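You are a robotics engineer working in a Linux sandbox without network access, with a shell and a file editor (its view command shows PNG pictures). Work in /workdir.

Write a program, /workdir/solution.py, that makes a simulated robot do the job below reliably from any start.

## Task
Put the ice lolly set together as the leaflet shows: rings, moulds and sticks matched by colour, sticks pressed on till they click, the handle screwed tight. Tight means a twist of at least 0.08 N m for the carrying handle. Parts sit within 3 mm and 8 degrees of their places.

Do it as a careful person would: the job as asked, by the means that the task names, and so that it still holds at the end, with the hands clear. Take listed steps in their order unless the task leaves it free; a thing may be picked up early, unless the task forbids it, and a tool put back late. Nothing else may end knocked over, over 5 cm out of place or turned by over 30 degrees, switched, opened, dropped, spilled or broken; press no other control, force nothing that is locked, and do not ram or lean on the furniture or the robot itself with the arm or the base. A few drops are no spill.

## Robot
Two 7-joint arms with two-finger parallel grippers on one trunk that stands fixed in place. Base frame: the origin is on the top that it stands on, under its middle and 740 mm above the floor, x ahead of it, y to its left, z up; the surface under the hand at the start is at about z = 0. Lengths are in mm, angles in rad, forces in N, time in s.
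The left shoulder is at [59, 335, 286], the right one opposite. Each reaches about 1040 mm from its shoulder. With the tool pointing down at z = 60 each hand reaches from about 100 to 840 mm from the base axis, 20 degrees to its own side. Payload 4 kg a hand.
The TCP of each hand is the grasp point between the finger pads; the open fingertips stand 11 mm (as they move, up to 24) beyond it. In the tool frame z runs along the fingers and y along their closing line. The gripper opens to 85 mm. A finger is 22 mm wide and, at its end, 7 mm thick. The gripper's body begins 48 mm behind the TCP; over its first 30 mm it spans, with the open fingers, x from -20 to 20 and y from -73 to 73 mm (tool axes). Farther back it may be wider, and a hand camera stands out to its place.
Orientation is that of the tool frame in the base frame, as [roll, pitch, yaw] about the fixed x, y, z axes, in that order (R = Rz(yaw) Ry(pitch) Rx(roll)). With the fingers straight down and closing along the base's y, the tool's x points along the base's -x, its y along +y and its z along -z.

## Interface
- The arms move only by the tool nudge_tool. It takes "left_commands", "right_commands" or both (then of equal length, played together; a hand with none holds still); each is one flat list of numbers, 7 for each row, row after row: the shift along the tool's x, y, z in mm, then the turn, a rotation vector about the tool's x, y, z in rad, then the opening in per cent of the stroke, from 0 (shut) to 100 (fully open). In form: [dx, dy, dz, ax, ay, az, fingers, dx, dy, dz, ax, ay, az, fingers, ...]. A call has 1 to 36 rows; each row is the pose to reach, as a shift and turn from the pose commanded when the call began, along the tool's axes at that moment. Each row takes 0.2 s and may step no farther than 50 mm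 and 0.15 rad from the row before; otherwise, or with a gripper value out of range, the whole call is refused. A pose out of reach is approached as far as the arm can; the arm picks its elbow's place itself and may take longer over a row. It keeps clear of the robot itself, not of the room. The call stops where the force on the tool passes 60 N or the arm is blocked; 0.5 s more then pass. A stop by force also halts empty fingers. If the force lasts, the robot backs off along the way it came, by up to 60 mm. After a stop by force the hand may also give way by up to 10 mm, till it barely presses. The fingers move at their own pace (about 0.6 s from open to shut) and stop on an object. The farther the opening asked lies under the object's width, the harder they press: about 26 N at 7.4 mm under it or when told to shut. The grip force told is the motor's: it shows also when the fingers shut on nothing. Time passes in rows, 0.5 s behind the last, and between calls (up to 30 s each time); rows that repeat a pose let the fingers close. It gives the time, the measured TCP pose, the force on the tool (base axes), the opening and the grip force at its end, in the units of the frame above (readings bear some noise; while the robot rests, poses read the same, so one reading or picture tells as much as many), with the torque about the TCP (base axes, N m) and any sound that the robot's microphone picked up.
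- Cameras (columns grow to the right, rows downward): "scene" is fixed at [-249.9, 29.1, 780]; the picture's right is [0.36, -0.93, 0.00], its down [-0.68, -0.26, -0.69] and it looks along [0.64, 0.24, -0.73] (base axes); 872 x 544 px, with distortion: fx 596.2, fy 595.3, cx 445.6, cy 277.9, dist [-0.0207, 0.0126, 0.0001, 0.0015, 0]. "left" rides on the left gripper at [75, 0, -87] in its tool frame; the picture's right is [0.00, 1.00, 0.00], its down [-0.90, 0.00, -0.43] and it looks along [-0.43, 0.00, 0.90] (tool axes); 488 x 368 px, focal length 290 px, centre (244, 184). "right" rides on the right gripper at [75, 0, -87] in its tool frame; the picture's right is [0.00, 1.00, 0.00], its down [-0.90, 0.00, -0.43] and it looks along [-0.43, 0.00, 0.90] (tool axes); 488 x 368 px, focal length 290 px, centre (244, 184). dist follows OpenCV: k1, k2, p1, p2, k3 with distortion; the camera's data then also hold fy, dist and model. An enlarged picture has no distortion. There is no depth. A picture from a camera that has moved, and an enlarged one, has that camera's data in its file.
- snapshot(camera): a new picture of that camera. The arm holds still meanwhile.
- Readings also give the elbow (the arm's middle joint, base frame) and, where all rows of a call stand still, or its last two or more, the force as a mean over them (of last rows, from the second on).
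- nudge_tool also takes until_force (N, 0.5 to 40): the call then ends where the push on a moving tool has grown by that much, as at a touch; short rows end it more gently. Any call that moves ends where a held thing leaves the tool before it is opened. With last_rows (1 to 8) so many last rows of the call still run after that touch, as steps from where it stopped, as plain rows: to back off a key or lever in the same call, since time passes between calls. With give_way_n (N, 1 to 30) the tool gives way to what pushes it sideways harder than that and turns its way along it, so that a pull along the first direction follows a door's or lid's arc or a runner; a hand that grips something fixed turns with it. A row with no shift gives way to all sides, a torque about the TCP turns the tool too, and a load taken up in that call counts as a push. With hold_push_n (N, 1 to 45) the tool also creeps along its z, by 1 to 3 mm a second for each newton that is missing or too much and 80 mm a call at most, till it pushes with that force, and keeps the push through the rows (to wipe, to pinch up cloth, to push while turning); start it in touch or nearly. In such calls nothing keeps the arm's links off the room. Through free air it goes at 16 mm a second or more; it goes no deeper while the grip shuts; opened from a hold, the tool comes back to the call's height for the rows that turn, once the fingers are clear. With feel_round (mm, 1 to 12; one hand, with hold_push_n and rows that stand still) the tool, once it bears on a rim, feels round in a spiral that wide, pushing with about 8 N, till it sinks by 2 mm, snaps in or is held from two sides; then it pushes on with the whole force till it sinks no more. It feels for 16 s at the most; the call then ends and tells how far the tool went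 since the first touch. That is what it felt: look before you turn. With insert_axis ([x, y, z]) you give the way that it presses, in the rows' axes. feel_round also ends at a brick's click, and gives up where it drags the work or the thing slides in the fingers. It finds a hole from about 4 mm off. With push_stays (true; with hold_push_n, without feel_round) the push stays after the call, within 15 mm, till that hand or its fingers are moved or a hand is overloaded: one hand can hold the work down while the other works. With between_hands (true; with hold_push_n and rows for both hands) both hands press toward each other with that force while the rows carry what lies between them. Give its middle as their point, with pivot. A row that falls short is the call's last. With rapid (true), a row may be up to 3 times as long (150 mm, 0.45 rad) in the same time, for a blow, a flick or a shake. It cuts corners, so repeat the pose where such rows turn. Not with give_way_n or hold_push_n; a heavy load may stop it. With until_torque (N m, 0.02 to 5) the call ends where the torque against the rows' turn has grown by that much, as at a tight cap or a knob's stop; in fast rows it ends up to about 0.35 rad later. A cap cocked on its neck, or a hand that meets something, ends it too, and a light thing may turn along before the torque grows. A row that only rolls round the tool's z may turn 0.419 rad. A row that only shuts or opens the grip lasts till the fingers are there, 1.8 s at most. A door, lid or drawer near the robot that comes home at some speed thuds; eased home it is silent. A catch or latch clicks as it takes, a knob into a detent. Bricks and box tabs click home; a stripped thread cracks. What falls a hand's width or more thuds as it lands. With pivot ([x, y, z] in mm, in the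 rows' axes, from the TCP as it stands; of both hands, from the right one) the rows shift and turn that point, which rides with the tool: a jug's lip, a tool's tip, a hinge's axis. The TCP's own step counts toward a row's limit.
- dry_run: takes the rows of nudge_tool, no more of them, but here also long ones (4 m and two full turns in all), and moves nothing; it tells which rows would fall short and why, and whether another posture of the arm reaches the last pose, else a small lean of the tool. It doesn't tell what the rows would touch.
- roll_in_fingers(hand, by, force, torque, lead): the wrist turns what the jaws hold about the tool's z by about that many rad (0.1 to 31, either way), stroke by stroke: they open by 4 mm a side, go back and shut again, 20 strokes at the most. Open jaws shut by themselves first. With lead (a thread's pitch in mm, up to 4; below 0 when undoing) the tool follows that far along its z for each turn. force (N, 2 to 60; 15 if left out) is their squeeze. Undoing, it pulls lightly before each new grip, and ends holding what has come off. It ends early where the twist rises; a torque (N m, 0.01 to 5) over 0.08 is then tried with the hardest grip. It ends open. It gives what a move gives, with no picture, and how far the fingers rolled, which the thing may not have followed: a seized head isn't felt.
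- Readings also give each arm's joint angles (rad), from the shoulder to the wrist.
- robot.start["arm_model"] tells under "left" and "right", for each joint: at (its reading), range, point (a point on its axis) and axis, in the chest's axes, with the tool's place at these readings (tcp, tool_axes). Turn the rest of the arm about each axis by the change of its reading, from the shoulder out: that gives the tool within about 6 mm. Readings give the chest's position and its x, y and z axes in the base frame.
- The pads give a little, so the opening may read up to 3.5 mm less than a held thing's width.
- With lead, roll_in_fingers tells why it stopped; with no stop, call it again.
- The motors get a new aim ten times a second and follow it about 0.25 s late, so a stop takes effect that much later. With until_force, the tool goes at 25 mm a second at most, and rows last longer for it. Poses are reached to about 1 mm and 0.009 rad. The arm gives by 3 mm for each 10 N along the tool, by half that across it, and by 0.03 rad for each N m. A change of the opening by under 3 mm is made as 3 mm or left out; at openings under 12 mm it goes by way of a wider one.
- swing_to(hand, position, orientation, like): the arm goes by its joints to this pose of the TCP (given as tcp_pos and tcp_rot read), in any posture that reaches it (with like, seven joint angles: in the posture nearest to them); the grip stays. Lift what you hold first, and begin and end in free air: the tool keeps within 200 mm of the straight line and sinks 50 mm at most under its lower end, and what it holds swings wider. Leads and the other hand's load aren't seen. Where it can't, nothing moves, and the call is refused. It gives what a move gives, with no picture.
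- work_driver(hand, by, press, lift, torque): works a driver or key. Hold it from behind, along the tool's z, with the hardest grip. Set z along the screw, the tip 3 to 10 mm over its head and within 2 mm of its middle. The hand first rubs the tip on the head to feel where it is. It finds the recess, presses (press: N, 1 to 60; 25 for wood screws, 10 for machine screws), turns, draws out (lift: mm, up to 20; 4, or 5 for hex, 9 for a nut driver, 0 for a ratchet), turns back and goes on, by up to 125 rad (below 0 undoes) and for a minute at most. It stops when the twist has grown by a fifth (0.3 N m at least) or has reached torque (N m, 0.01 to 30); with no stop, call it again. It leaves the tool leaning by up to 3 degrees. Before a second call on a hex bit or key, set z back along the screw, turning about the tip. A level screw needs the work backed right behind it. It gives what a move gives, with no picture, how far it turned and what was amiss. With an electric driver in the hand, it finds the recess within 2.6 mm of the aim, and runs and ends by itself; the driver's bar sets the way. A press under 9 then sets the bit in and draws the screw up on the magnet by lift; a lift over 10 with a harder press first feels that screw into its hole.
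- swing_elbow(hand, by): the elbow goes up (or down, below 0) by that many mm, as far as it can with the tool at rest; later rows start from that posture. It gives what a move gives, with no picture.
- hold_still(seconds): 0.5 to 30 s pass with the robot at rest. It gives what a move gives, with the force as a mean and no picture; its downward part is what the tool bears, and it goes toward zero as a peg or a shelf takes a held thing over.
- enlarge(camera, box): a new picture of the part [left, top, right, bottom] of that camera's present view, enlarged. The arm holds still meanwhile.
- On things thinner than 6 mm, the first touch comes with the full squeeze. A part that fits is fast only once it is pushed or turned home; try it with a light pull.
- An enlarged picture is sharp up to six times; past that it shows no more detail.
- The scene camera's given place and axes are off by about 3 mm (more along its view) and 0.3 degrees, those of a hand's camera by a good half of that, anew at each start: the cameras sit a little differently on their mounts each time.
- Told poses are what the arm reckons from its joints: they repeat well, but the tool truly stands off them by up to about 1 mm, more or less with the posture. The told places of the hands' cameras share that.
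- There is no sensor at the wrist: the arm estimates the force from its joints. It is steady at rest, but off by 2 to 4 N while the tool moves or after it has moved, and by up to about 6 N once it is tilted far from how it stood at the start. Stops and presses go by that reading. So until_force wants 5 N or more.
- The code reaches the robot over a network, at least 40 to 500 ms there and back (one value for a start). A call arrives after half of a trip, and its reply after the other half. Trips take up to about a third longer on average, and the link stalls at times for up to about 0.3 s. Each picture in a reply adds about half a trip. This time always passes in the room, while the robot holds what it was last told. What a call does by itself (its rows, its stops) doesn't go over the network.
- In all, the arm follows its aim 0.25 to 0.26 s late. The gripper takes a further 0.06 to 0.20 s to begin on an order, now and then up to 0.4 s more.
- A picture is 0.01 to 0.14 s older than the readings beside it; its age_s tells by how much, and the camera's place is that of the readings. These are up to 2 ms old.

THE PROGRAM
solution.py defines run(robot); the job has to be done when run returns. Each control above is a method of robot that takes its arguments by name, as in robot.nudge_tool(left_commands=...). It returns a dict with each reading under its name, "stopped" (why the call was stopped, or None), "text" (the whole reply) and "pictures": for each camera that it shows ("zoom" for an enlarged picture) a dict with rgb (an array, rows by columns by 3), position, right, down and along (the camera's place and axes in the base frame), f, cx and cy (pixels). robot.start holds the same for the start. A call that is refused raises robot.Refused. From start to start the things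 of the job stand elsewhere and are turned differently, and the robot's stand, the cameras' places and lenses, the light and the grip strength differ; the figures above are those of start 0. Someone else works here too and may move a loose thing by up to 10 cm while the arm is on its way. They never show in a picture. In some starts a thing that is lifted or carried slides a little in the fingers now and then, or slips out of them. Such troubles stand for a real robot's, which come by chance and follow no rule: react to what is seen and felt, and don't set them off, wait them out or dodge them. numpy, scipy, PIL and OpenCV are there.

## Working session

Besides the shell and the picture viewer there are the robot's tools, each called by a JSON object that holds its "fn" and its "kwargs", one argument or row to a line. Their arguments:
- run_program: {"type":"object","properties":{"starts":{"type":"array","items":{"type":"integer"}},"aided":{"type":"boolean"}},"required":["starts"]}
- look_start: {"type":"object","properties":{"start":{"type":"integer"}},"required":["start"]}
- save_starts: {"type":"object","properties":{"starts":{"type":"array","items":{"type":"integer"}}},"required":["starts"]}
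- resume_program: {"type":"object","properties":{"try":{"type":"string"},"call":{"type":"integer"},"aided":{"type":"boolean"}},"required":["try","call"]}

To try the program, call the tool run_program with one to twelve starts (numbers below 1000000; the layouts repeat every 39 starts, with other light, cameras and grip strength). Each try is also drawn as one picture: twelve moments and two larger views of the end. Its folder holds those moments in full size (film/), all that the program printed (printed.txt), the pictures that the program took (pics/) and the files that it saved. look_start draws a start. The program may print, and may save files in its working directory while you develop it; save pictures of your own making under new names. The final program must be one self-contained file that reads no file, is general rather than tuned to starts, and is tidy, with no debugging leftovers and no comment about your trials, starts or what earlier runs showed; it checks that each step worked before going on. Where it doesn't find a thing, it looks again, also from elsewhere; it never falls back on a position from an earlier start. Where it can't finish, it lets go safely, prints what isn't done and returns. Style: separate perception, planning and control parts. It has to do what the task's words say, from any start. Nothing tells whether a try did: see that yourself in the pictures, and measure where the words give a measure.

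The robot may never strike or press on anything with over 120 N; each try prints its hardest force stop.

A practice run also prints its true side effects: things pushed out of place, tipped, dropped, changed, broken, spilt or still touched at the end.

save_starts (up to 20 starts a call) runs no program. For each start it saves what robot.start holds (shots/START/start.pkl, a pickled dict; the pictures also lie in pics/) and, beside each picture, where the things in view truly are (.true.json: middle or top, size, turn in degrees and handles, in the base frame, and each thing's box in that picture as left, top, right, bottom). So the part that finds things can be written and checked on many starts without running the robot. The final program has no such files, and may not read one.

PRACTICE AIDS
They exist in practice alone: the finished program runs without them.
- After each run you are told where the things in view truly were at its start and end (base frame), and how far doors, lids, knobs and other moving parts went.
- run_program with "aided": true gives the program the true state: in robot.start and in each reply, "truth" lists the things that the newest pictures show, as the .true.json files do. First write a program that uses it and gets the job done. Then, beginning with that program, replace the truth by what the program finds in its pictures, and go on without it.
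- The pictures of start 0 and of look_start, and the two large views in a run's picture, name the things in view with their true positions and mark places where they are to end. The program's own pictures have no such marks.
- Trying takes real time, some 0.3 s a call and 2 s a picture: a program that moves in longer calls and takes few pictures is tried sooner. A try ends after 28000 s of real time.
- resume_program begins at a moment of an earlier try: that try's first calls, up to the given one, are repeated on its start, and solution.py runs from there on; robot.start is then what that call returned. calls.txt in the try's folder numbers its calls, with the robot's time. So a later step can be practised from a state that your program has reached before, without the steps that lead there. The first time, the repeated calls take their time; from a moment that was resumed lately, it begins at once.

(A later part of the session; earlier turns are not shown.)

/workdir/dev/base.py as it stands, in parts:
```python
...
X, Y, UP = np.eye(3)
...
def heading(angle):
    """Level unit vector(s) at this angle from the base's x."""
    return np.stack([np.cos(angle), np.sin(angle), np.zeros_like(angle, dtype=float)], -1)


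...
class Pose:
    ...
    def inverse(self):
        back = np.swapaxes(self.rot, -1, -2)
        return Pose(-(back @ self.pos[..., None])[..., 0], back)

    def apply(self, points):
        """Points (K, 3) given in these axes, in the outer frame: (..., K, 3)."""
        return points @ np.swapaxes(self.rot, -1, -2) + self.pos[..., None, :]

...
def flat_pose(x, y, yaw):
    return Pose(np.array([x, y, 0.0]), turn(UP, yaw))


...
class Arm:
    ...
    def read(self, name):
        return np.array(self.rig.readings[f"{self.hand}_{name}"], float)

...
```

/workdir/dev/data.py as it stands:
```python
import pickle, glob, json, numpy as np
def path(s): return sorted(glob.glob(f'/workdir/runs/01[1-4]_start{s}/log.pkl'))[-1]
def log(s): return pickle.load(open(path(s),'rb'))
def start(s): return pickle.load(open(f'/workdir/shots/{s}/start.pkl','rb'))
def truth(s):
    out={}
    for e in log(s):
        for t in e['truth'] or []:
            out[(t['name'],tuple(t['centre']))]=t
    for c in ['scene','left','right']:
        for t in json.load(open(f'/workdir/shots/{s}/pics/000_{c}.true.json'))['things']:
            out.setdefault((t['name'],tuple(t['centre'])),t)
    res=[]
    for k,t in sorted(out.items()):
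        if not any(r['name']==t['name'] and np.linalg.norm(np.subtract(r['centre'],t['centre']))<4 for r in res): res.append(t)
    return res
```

View /workdir/v/m.png

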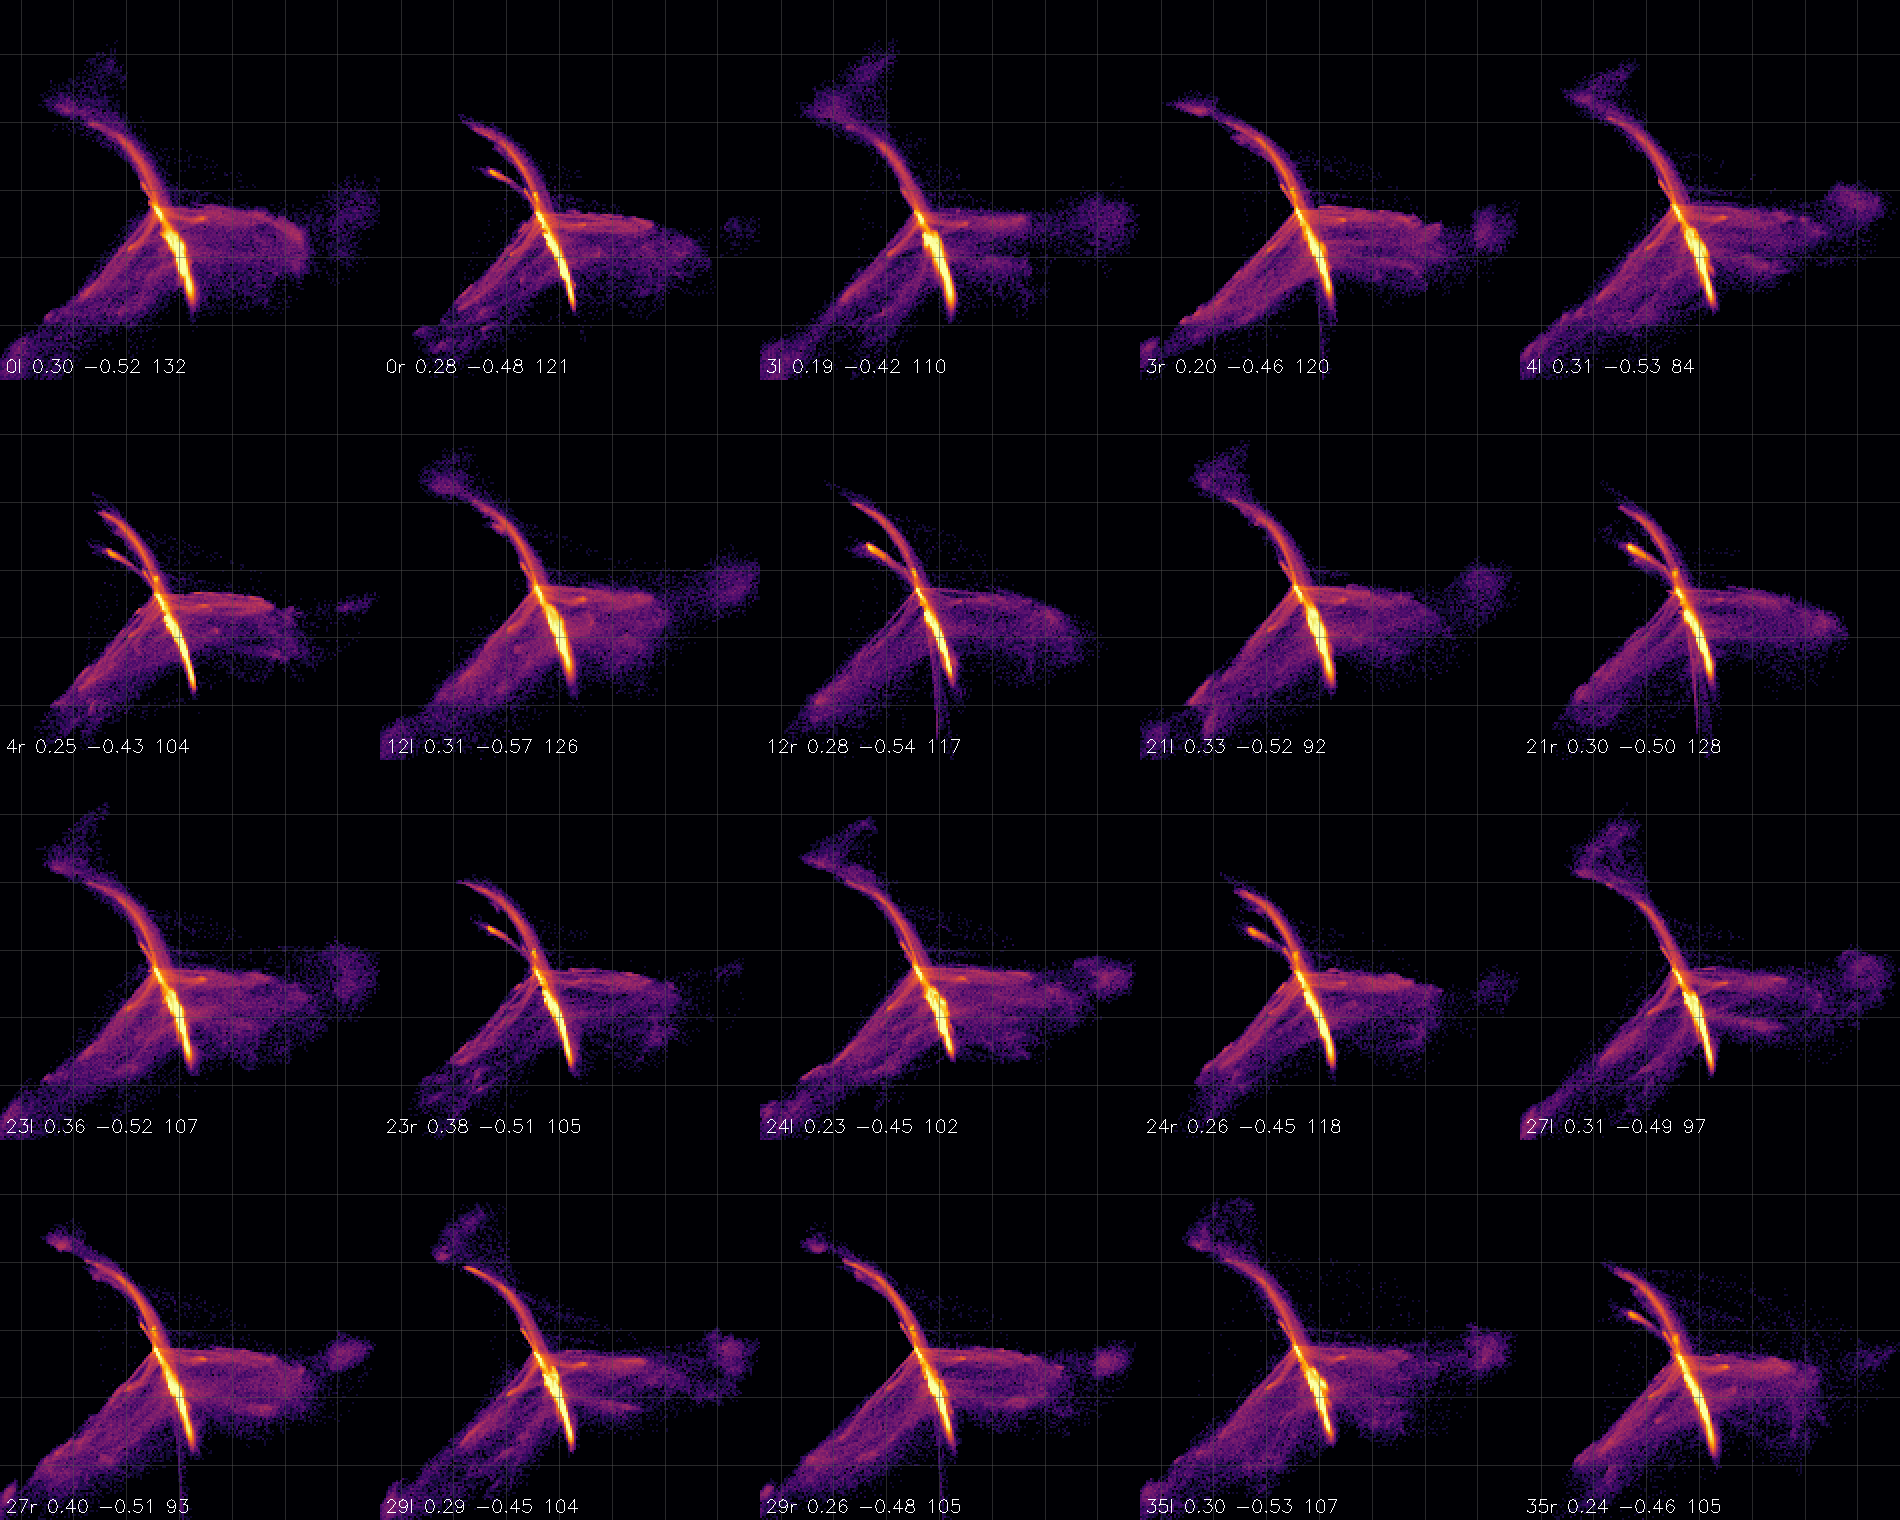

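```bash
cd /workdir && cat > dev/t1.py <<'E'
import sys; sys.path.insert(0,'dev')
import data,cv2,numpy as np
def chroma(rgb):
    L=np.log(cv2.GaussianBlur(rgb.astype('f4'),(0,0),.7)+6); return L[...,0]-L[...,1],L[...,2]-L[...,1]
ramp=lambda x,a,b:np.clip((x-a)/(b-a),0,1)
rows=[]
for s,i in ((21,14),(23,8),(35,12),(4,4)):
    l=data.log(s); h=l[i]['hand']
    uv=[chroma(e['pic']['rgb'][:225]) for e in l if e['hand']==h]
    print(s,[round(float(np.median(u+.47*v)),3) for u,v in uv],[round(float(np.percentile(v,30)),2) for u,v in uv])
    v0=np.median([np.percentile(v,35) for u,v in uv]); a0=np.median([np.median(u+.47*v) for u,v in uv])
    rgb=l[i]['pic']['rgb']; u,v=chroma(rgb); a=u+.47*v-a0; v=v-v0
    blue=ramp(v,.45,.7)*(a<.15); red=ramp(a,.08,.25); green=ramp(-a,.08,.25)*ramp(-v,-.55,-.35)
    cl=(np.dstack([blue,green,red])*255).astype('u1')
    vv=cv2.applyColorMap((ramp(v,-.1,.5)*255).astype('u1'),cv2.COLORMAP_TURBO)
    rows.append(np.hstack([rgb[...,::-1],cl,vv]))
cv2.imwrite('v/m.png',np.vstack(rows))
E
python3 dev/t1.py
```

```text
21 [0.065, 0.066, 0.062, 0.061, 0.067, 0.063, 0.067] [-0.57, -0.56, -0.54, -0.54, -0.58, -0.51, -0.53]
23 [0.127, 0.123, 0.128, 0.122, 0.127, 0.129, 0.131] [-0.59, -0.57, -0.56, -0.54, -0.6, -0.54, -0.55]
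35 [0.015, 0.011, 0.013, -0.006, 0.016, 0.008, 0.02] [-0.58, -0.55, -0.54, -0.46, -0.55, -0.53, -0.55]
4 [0.05, 0.059, 0.06, 0.052, 0.047, 0.044, 0.048, 0.051] [-0.6, -0.59, -0.57, -0.54, -0.56, -0.57, -0.61, -0.55]
```

View /workdir/v/m.png

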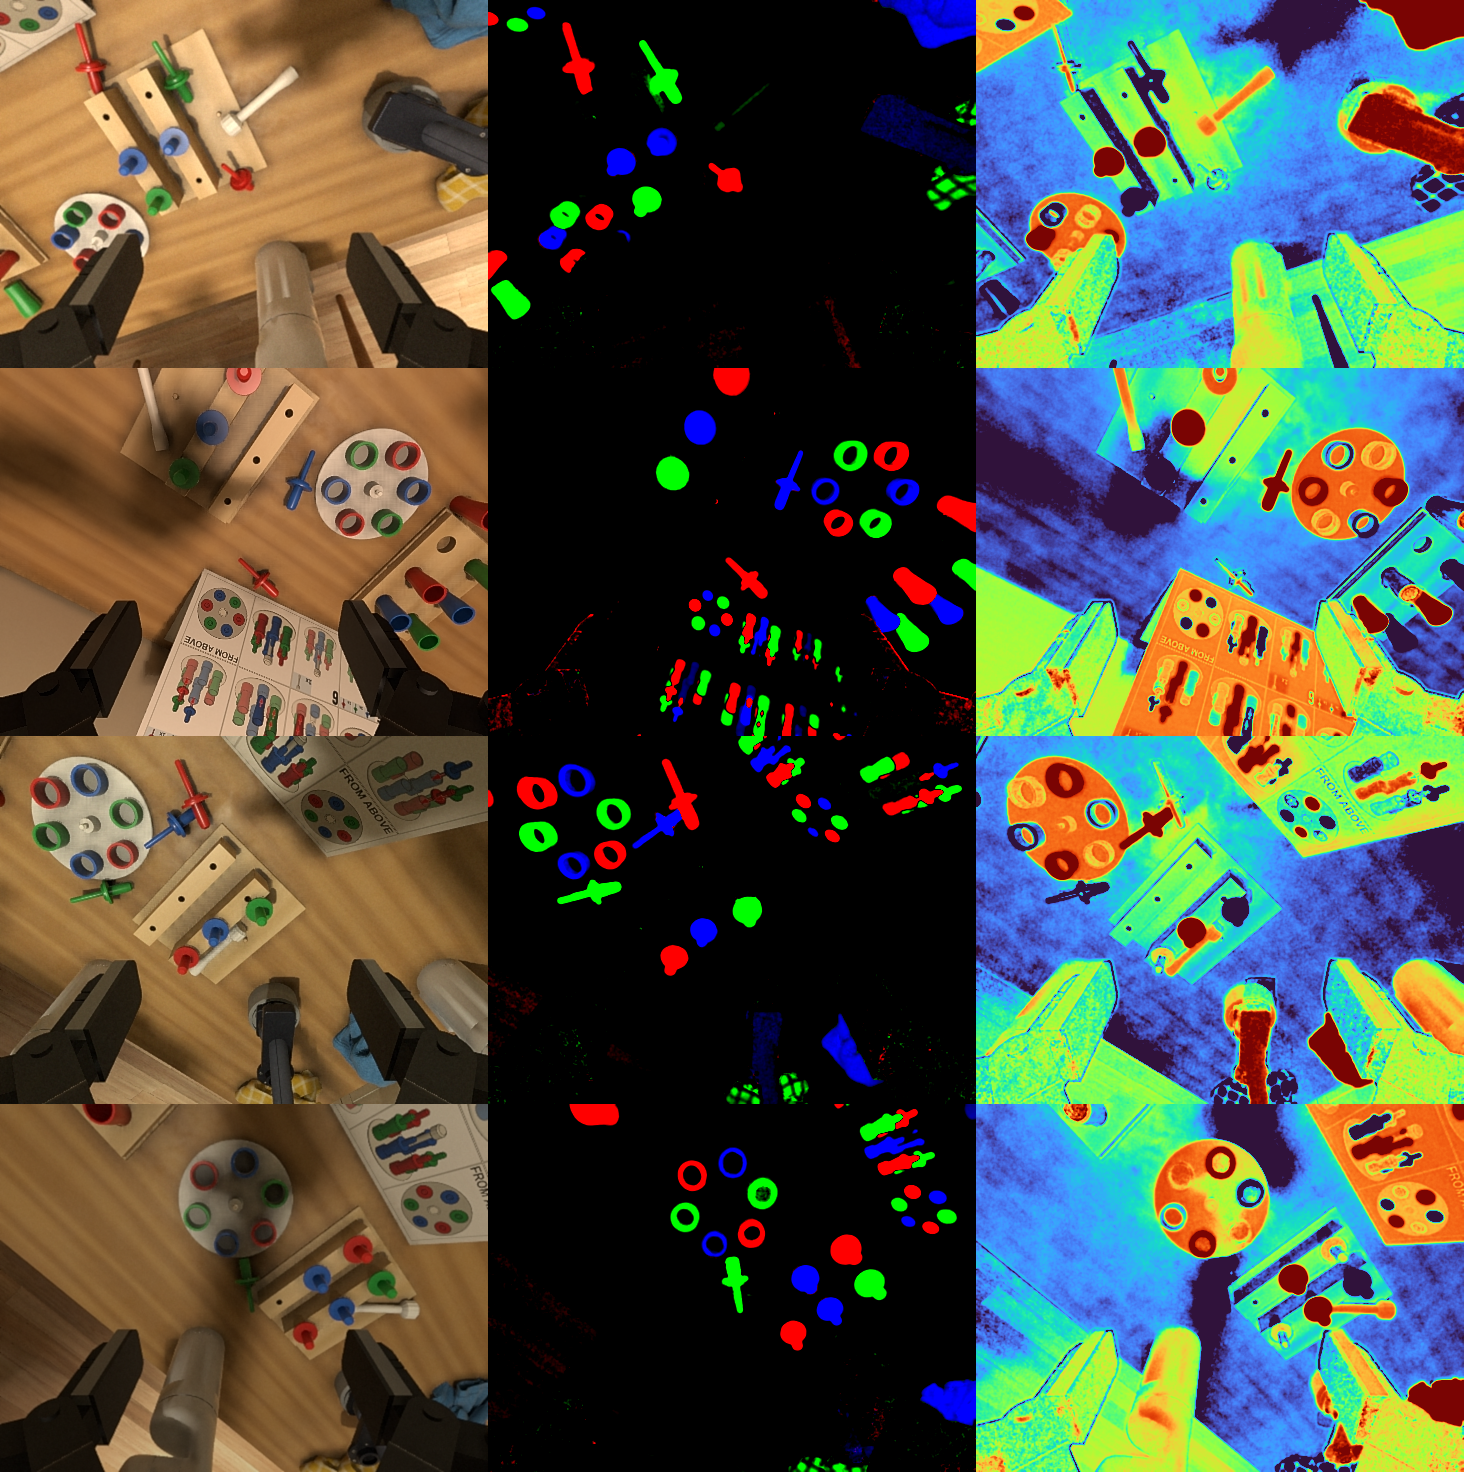

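```bash
cd /workdir && cat > dev/t2.py <<'E'
import sys; sys.path.insert(0,'dev')
import data,cv2,numpy as np
def warp(pics,P):
    st=[]
    for c in pics:
        Q=P-c['position']; z=Q@c['along']
        u=c['cx']+c['f']*(Q@c['right'])/z-.5; v=c['cy']+c['f']*(Q@c['down'])/z-.5
        im=cv2.remap(c['rgb'][...,::-1].astype('f4'),u.astype('f4'),v.astype('f4'),cv2.INTER_CUBIC,borderValue=(np.nan,)*3)
        im[(v>220)&(abs(u-244)>85)]=np.nan; st.append(im)
    return np.nan_to_num(np.nanmedian(st,0)).clip(0,255).astype('u1')
def frame(t,z,half=130,k=.5):
    a=np.radians(t['yaw']); ex=np.array([np.cos(a),np.sin(a),0]); ey=np.array([-np.sin(a),np.cos(a),0])
    g=np.arange(-half,half,k); Xg,Yg=np.meshgrid(g,-g)
    return np.array([*t['centre'][:2],z])+Xg[...,None]*ex+Yg[...,None]*ey
def grid(im,half=130,k=.5):
    im=im.copy()
    for g in range(-100,101,50):
        p=int((g+half)/k); im[p,::4]=(255,255,0); im[::4,p]=(255,255,0)
    return im
import warnings; warnings.simplefilter('ignore')
s=6; l=data.log(s); T={t['name']:t for t in data.truth(s)}; pics=[e['pic'] for e in l[:15]]
print(T['stick board'],T['mould board'],T['lolly leaflet'])
a=[grid(warp(pics,frame(T['stick board'],z))) for z in (60,8)]
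l=data.log(9); T9={t['name']:t for t in data.truth(9)}
a.append(grid(warp([e['pic'] for e in l[:15]],frame(T9['mould board'],24))))
b=[cv2.resize(data.log(6)[i]['pic']['rgb'][y:y+173,x:x+173,::-1],(520,520),interpolation=cv2.INTER_CUBIC) for i,x,y in ((11,0,0),(0,0,70),(13,220,130))]
cv2.imwrite('v/m.png',np.vstack([np.hstack(a),np.hstack(b)]))
E
python3 dev/t2.py
```

```text
{'name': 'stick board', 'centre': [202.0, 102.0, 30.0], 'size': [200.0, 230.0, 60.0], 'yaw': -135.0, 'tilt': 0, 'foot_top_z': [0.0, 60.0]} {'name': 'mould board', 'centre': [520.0, 421.0, 12.0], 'size': [150.0, 230.0, 24.0], 'yaw': -135.0, 'tilt': 0, 'foot_top_z': [0.0, 24.0]} {'name': 'lolly leaflet', 'centre': [517.0, 48.0, 133.0], 'size': [420.0, 193.0, 265.0], 'yaw': -133.0, 'tilt': 0, 'foot_top_z': [0.0, 265.0]}
```

View /workdir/v/m.png

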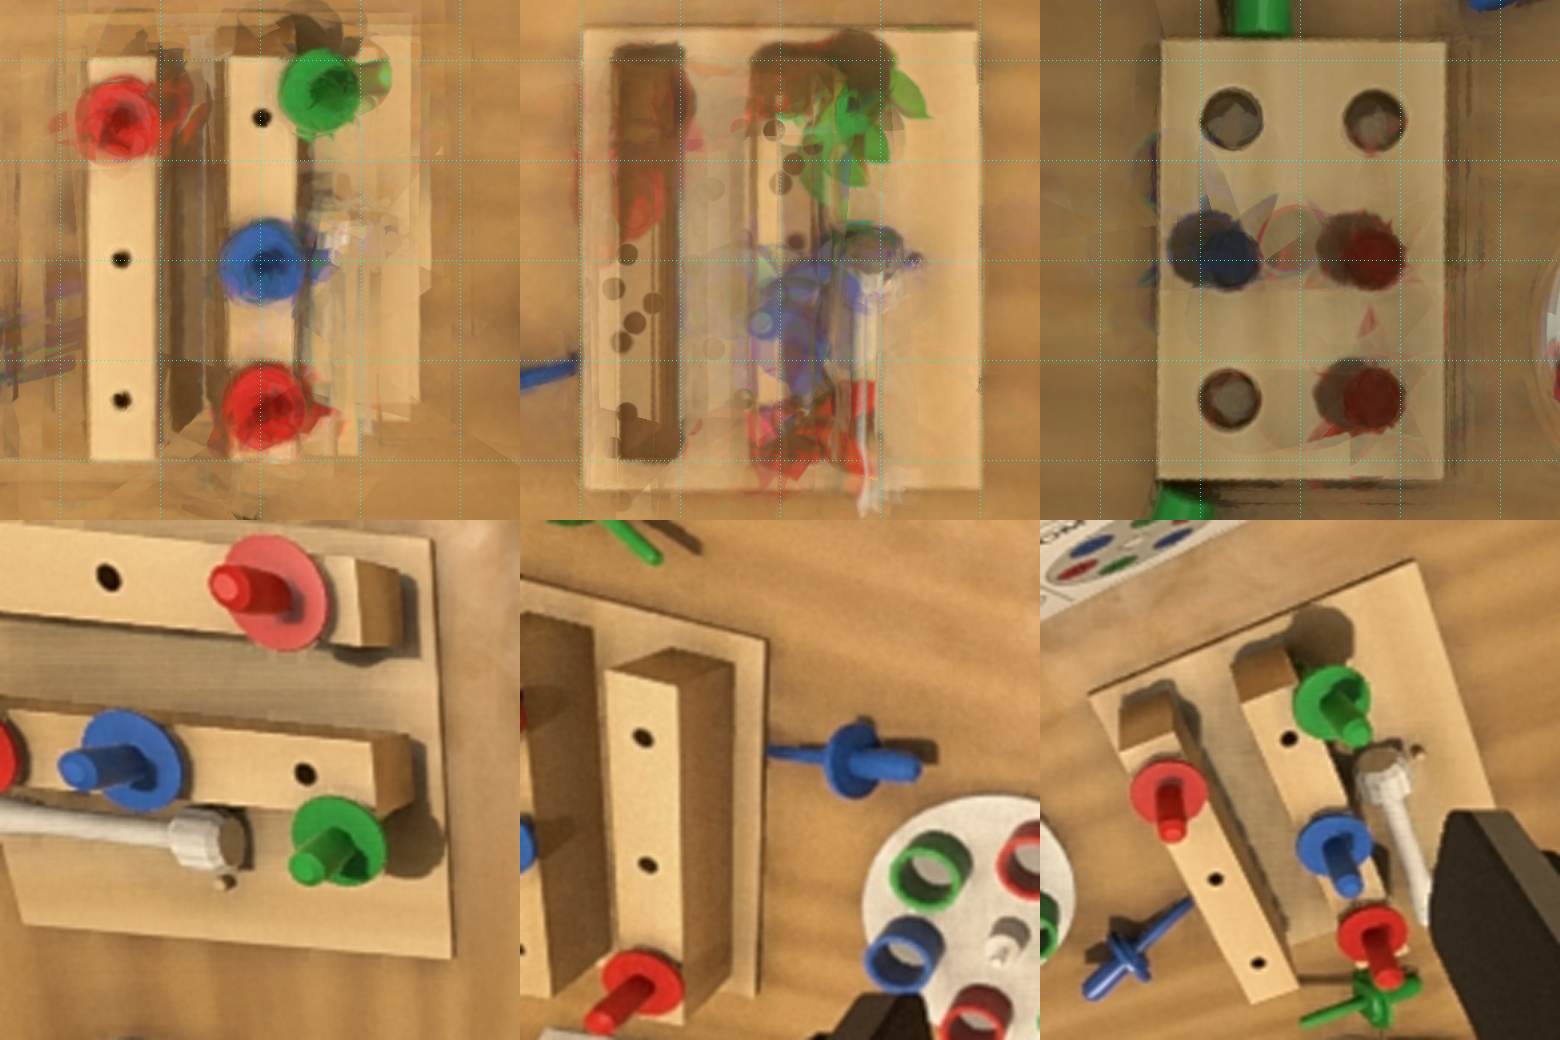

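```bash
cd /workdir && cat > dev/t3.py <<'E'
exec(open('dev/t2.py').read().split('s=6;')[0])
out=[]
for s,idx in ((6,[11]),(36,[11]),(36,[10])):
    l=data.log(s); t={t['name']:t for t in data.truth(s)}['lolly leaflet']
    a=np.radians(t['yaw']); ex=np.array([np.cos(a),np.sin(a),0]); ey=np.array([-np.sin(a),np.cos(a),0])
    ims=[]
    c=l[idx[0]]['pic'] if s==6 else l[9 if idx==[11] else 10]['pic']
    im=cv2.resize(c['rgb'][...,::-1],None,fx=1.3,fy=1.3,interpolation=cv2.INTER_CUBIC)
    def pr(p):
        Q=np.array([*t['centre'][:2],0])+p[0]*ex+p[1]*ey+np.array([0,0,p[2]])-c['position']; z=Q@c['along']
        return (int(1.3*(c['cx']+c['f']*(Q@c['right'])/z)),int(1.3*(c['cy']+c['f']*(Q@c['down'])/z)))
    for p in [(210,-96.5,0),(210,96.5,0),(210,38,265),(210,-29,132),(-210,-96.5,0)]: cv2.circle(im,pr(p),3,(255,0,255),-1)
    out.append(im)
row=np.hstack(out)
ms=[]
for s in (12,18,36):
    l=data.log(s); g=np.arange(-650,950,2.52); Yg,Xg=np.meshgrid(g[::-1],np.arange(1000,-300,-2.52))
    im=warp([e['pic'] for e in l[:15]],np.dstack([Xg,Yg,0*Xg]))
    for x in range(-200,1000,200): im[int((1000-x)/2.52),::4]=(255,255,0)
    for y in range(-600,900,200): im[::4,int((950-y)/2.52)]=(255,255,0)
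    ms.append(im[:,:634])
cv2.imwrite('v/m.png',np.vstack([row,np.hstack(ms)]))
E
python3 dev/t3.py
```

```text
(no output)
```

View /workdir/v/m.png

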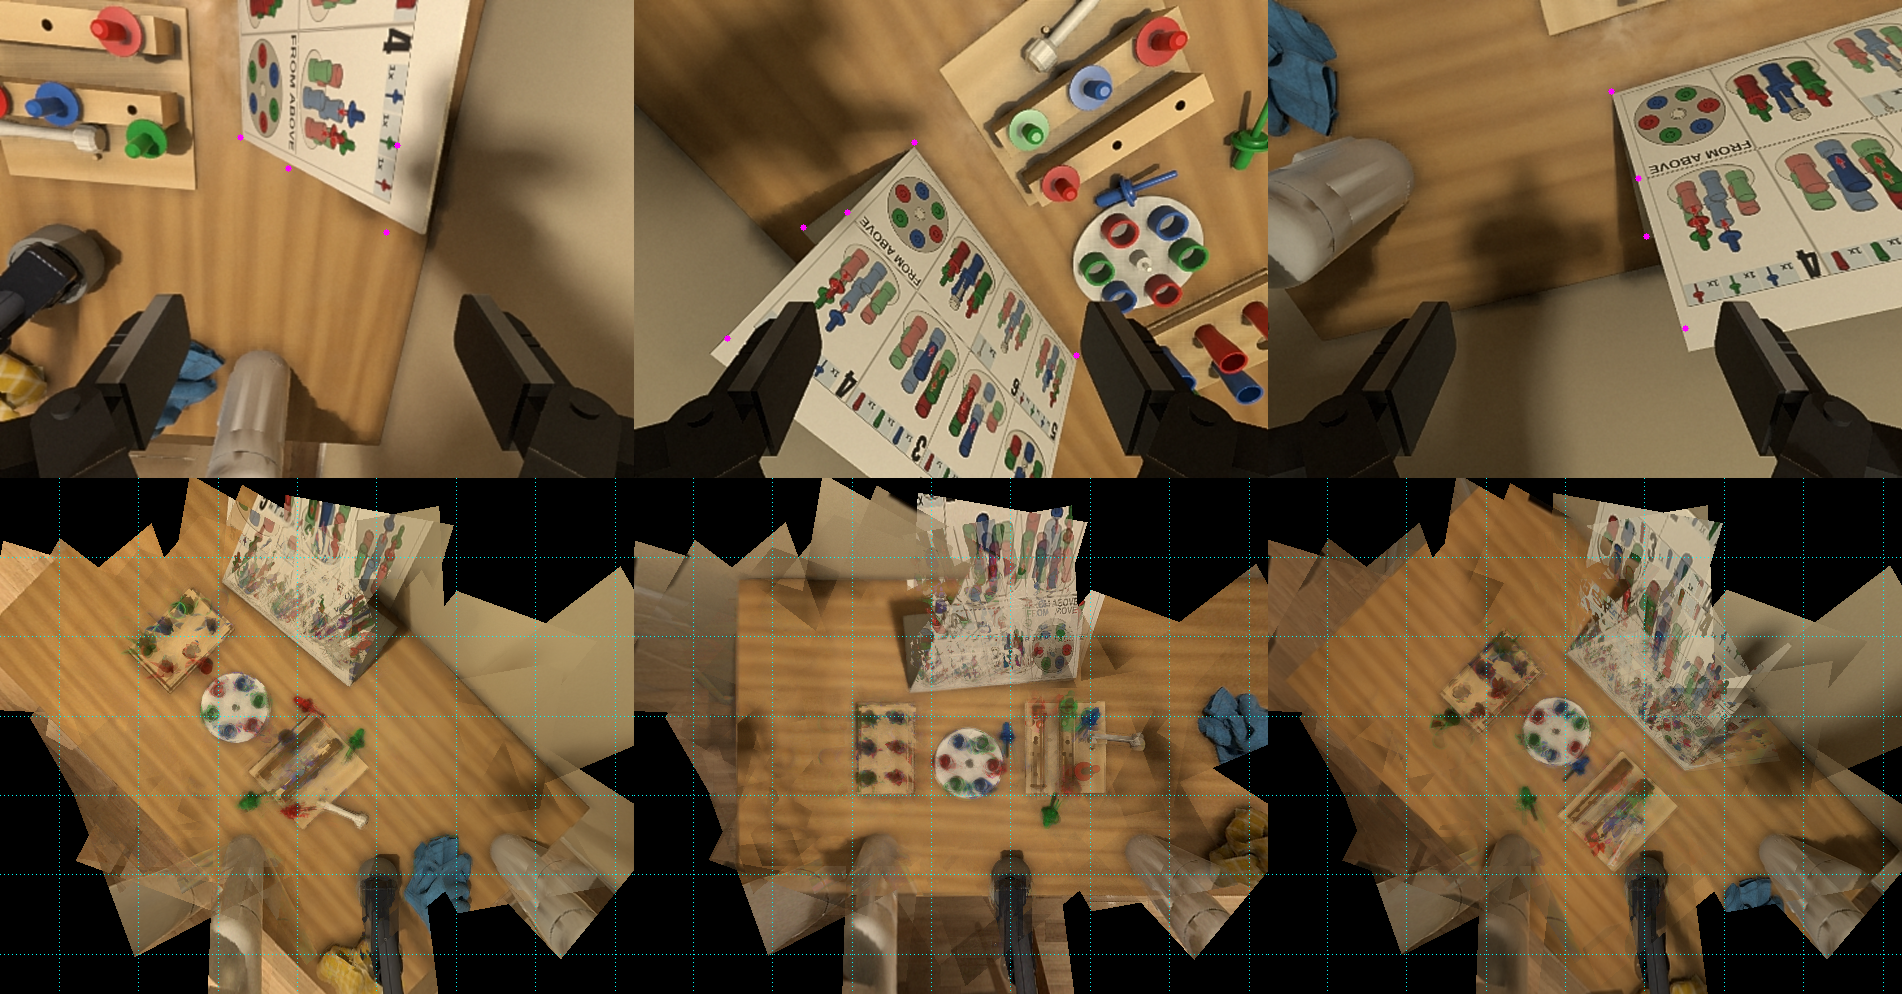

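```bash
cd /workdir && cat > dev/t4.py <<'E'
import sys; sys.path.insert(0,'dev')
import data,cv2,numpy as np
from base import *
for s,i,(u,v) in ((6,11,(424,233)),(36,9,(77,354)),(36,10,(420,351))):
    c=data.log(s)[i]['pic']; t={t['name']:t for t in data.truth(s)}['lolly leaflet']
    d=np.array(c['along'])+(u/1.3-c['cx'])/c['f']*np.array(c['right'])+(v/1.3-c['cy'])/c['f']*np.array(c['down'])
    p=c['position']+d*(265-c['position'][2])/d[2]
    print(flat_pose(*t['centre'][:2],np.radians(t['yaw'])).inverse().apply(p[None]))
out=[]
for s,i,x0,y0 in ((21,14,290,20),(21,12,190,170),(21,11,0,120),(21,13,290,110)):
    c=data.log(s)[i]['pic']; k=2.4
    im=cv2.resize((255*(c['rgb'][y0:y0+198,x0:x0+198,::-1]/255.)**.6).astype('u1'),None,fx=k,fy=k,interpolation=cv2.INTER_CUBIC)
    def pr(P):
        Q=np.array(P)-c['position']; z=Q@c['along']
        return np.stack([k*(c['cx']+c['f']*(Q@c['right'])/z-x0),k*(c['cy']+c['f']*(Q@c['down'])/z-y0)],-1).astype(int)
    for z in (0,75): cv2.polylines(im,[pr(48*heading(np.linspace(0,6.28,30))+z*UP)],True,(255,0,255))
    for z in (70,118): cv2.polylines(im,[pr([(-50,-32,z),(84,-32,z),(84,32,z),(-50,32,z)])],True,(0,255,255))
    for y in (335,-335):
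        for z in (0,150,280): cv2.polylines(im,[pr(54*heading(np.linspace(0,6.28,30))+(59,y,z))],True,(0,255,0))
    out.append(im)
cv2.imwrite('v/m.png',np.hstack(out))
E
python3 dev/t4.py
```

```text
[[208.89277784  59.98887094 265.        ]]
[[207.9401755   57.73001656 265.        ]]
[[211.38363704  58.04633088 265.        ]]
```

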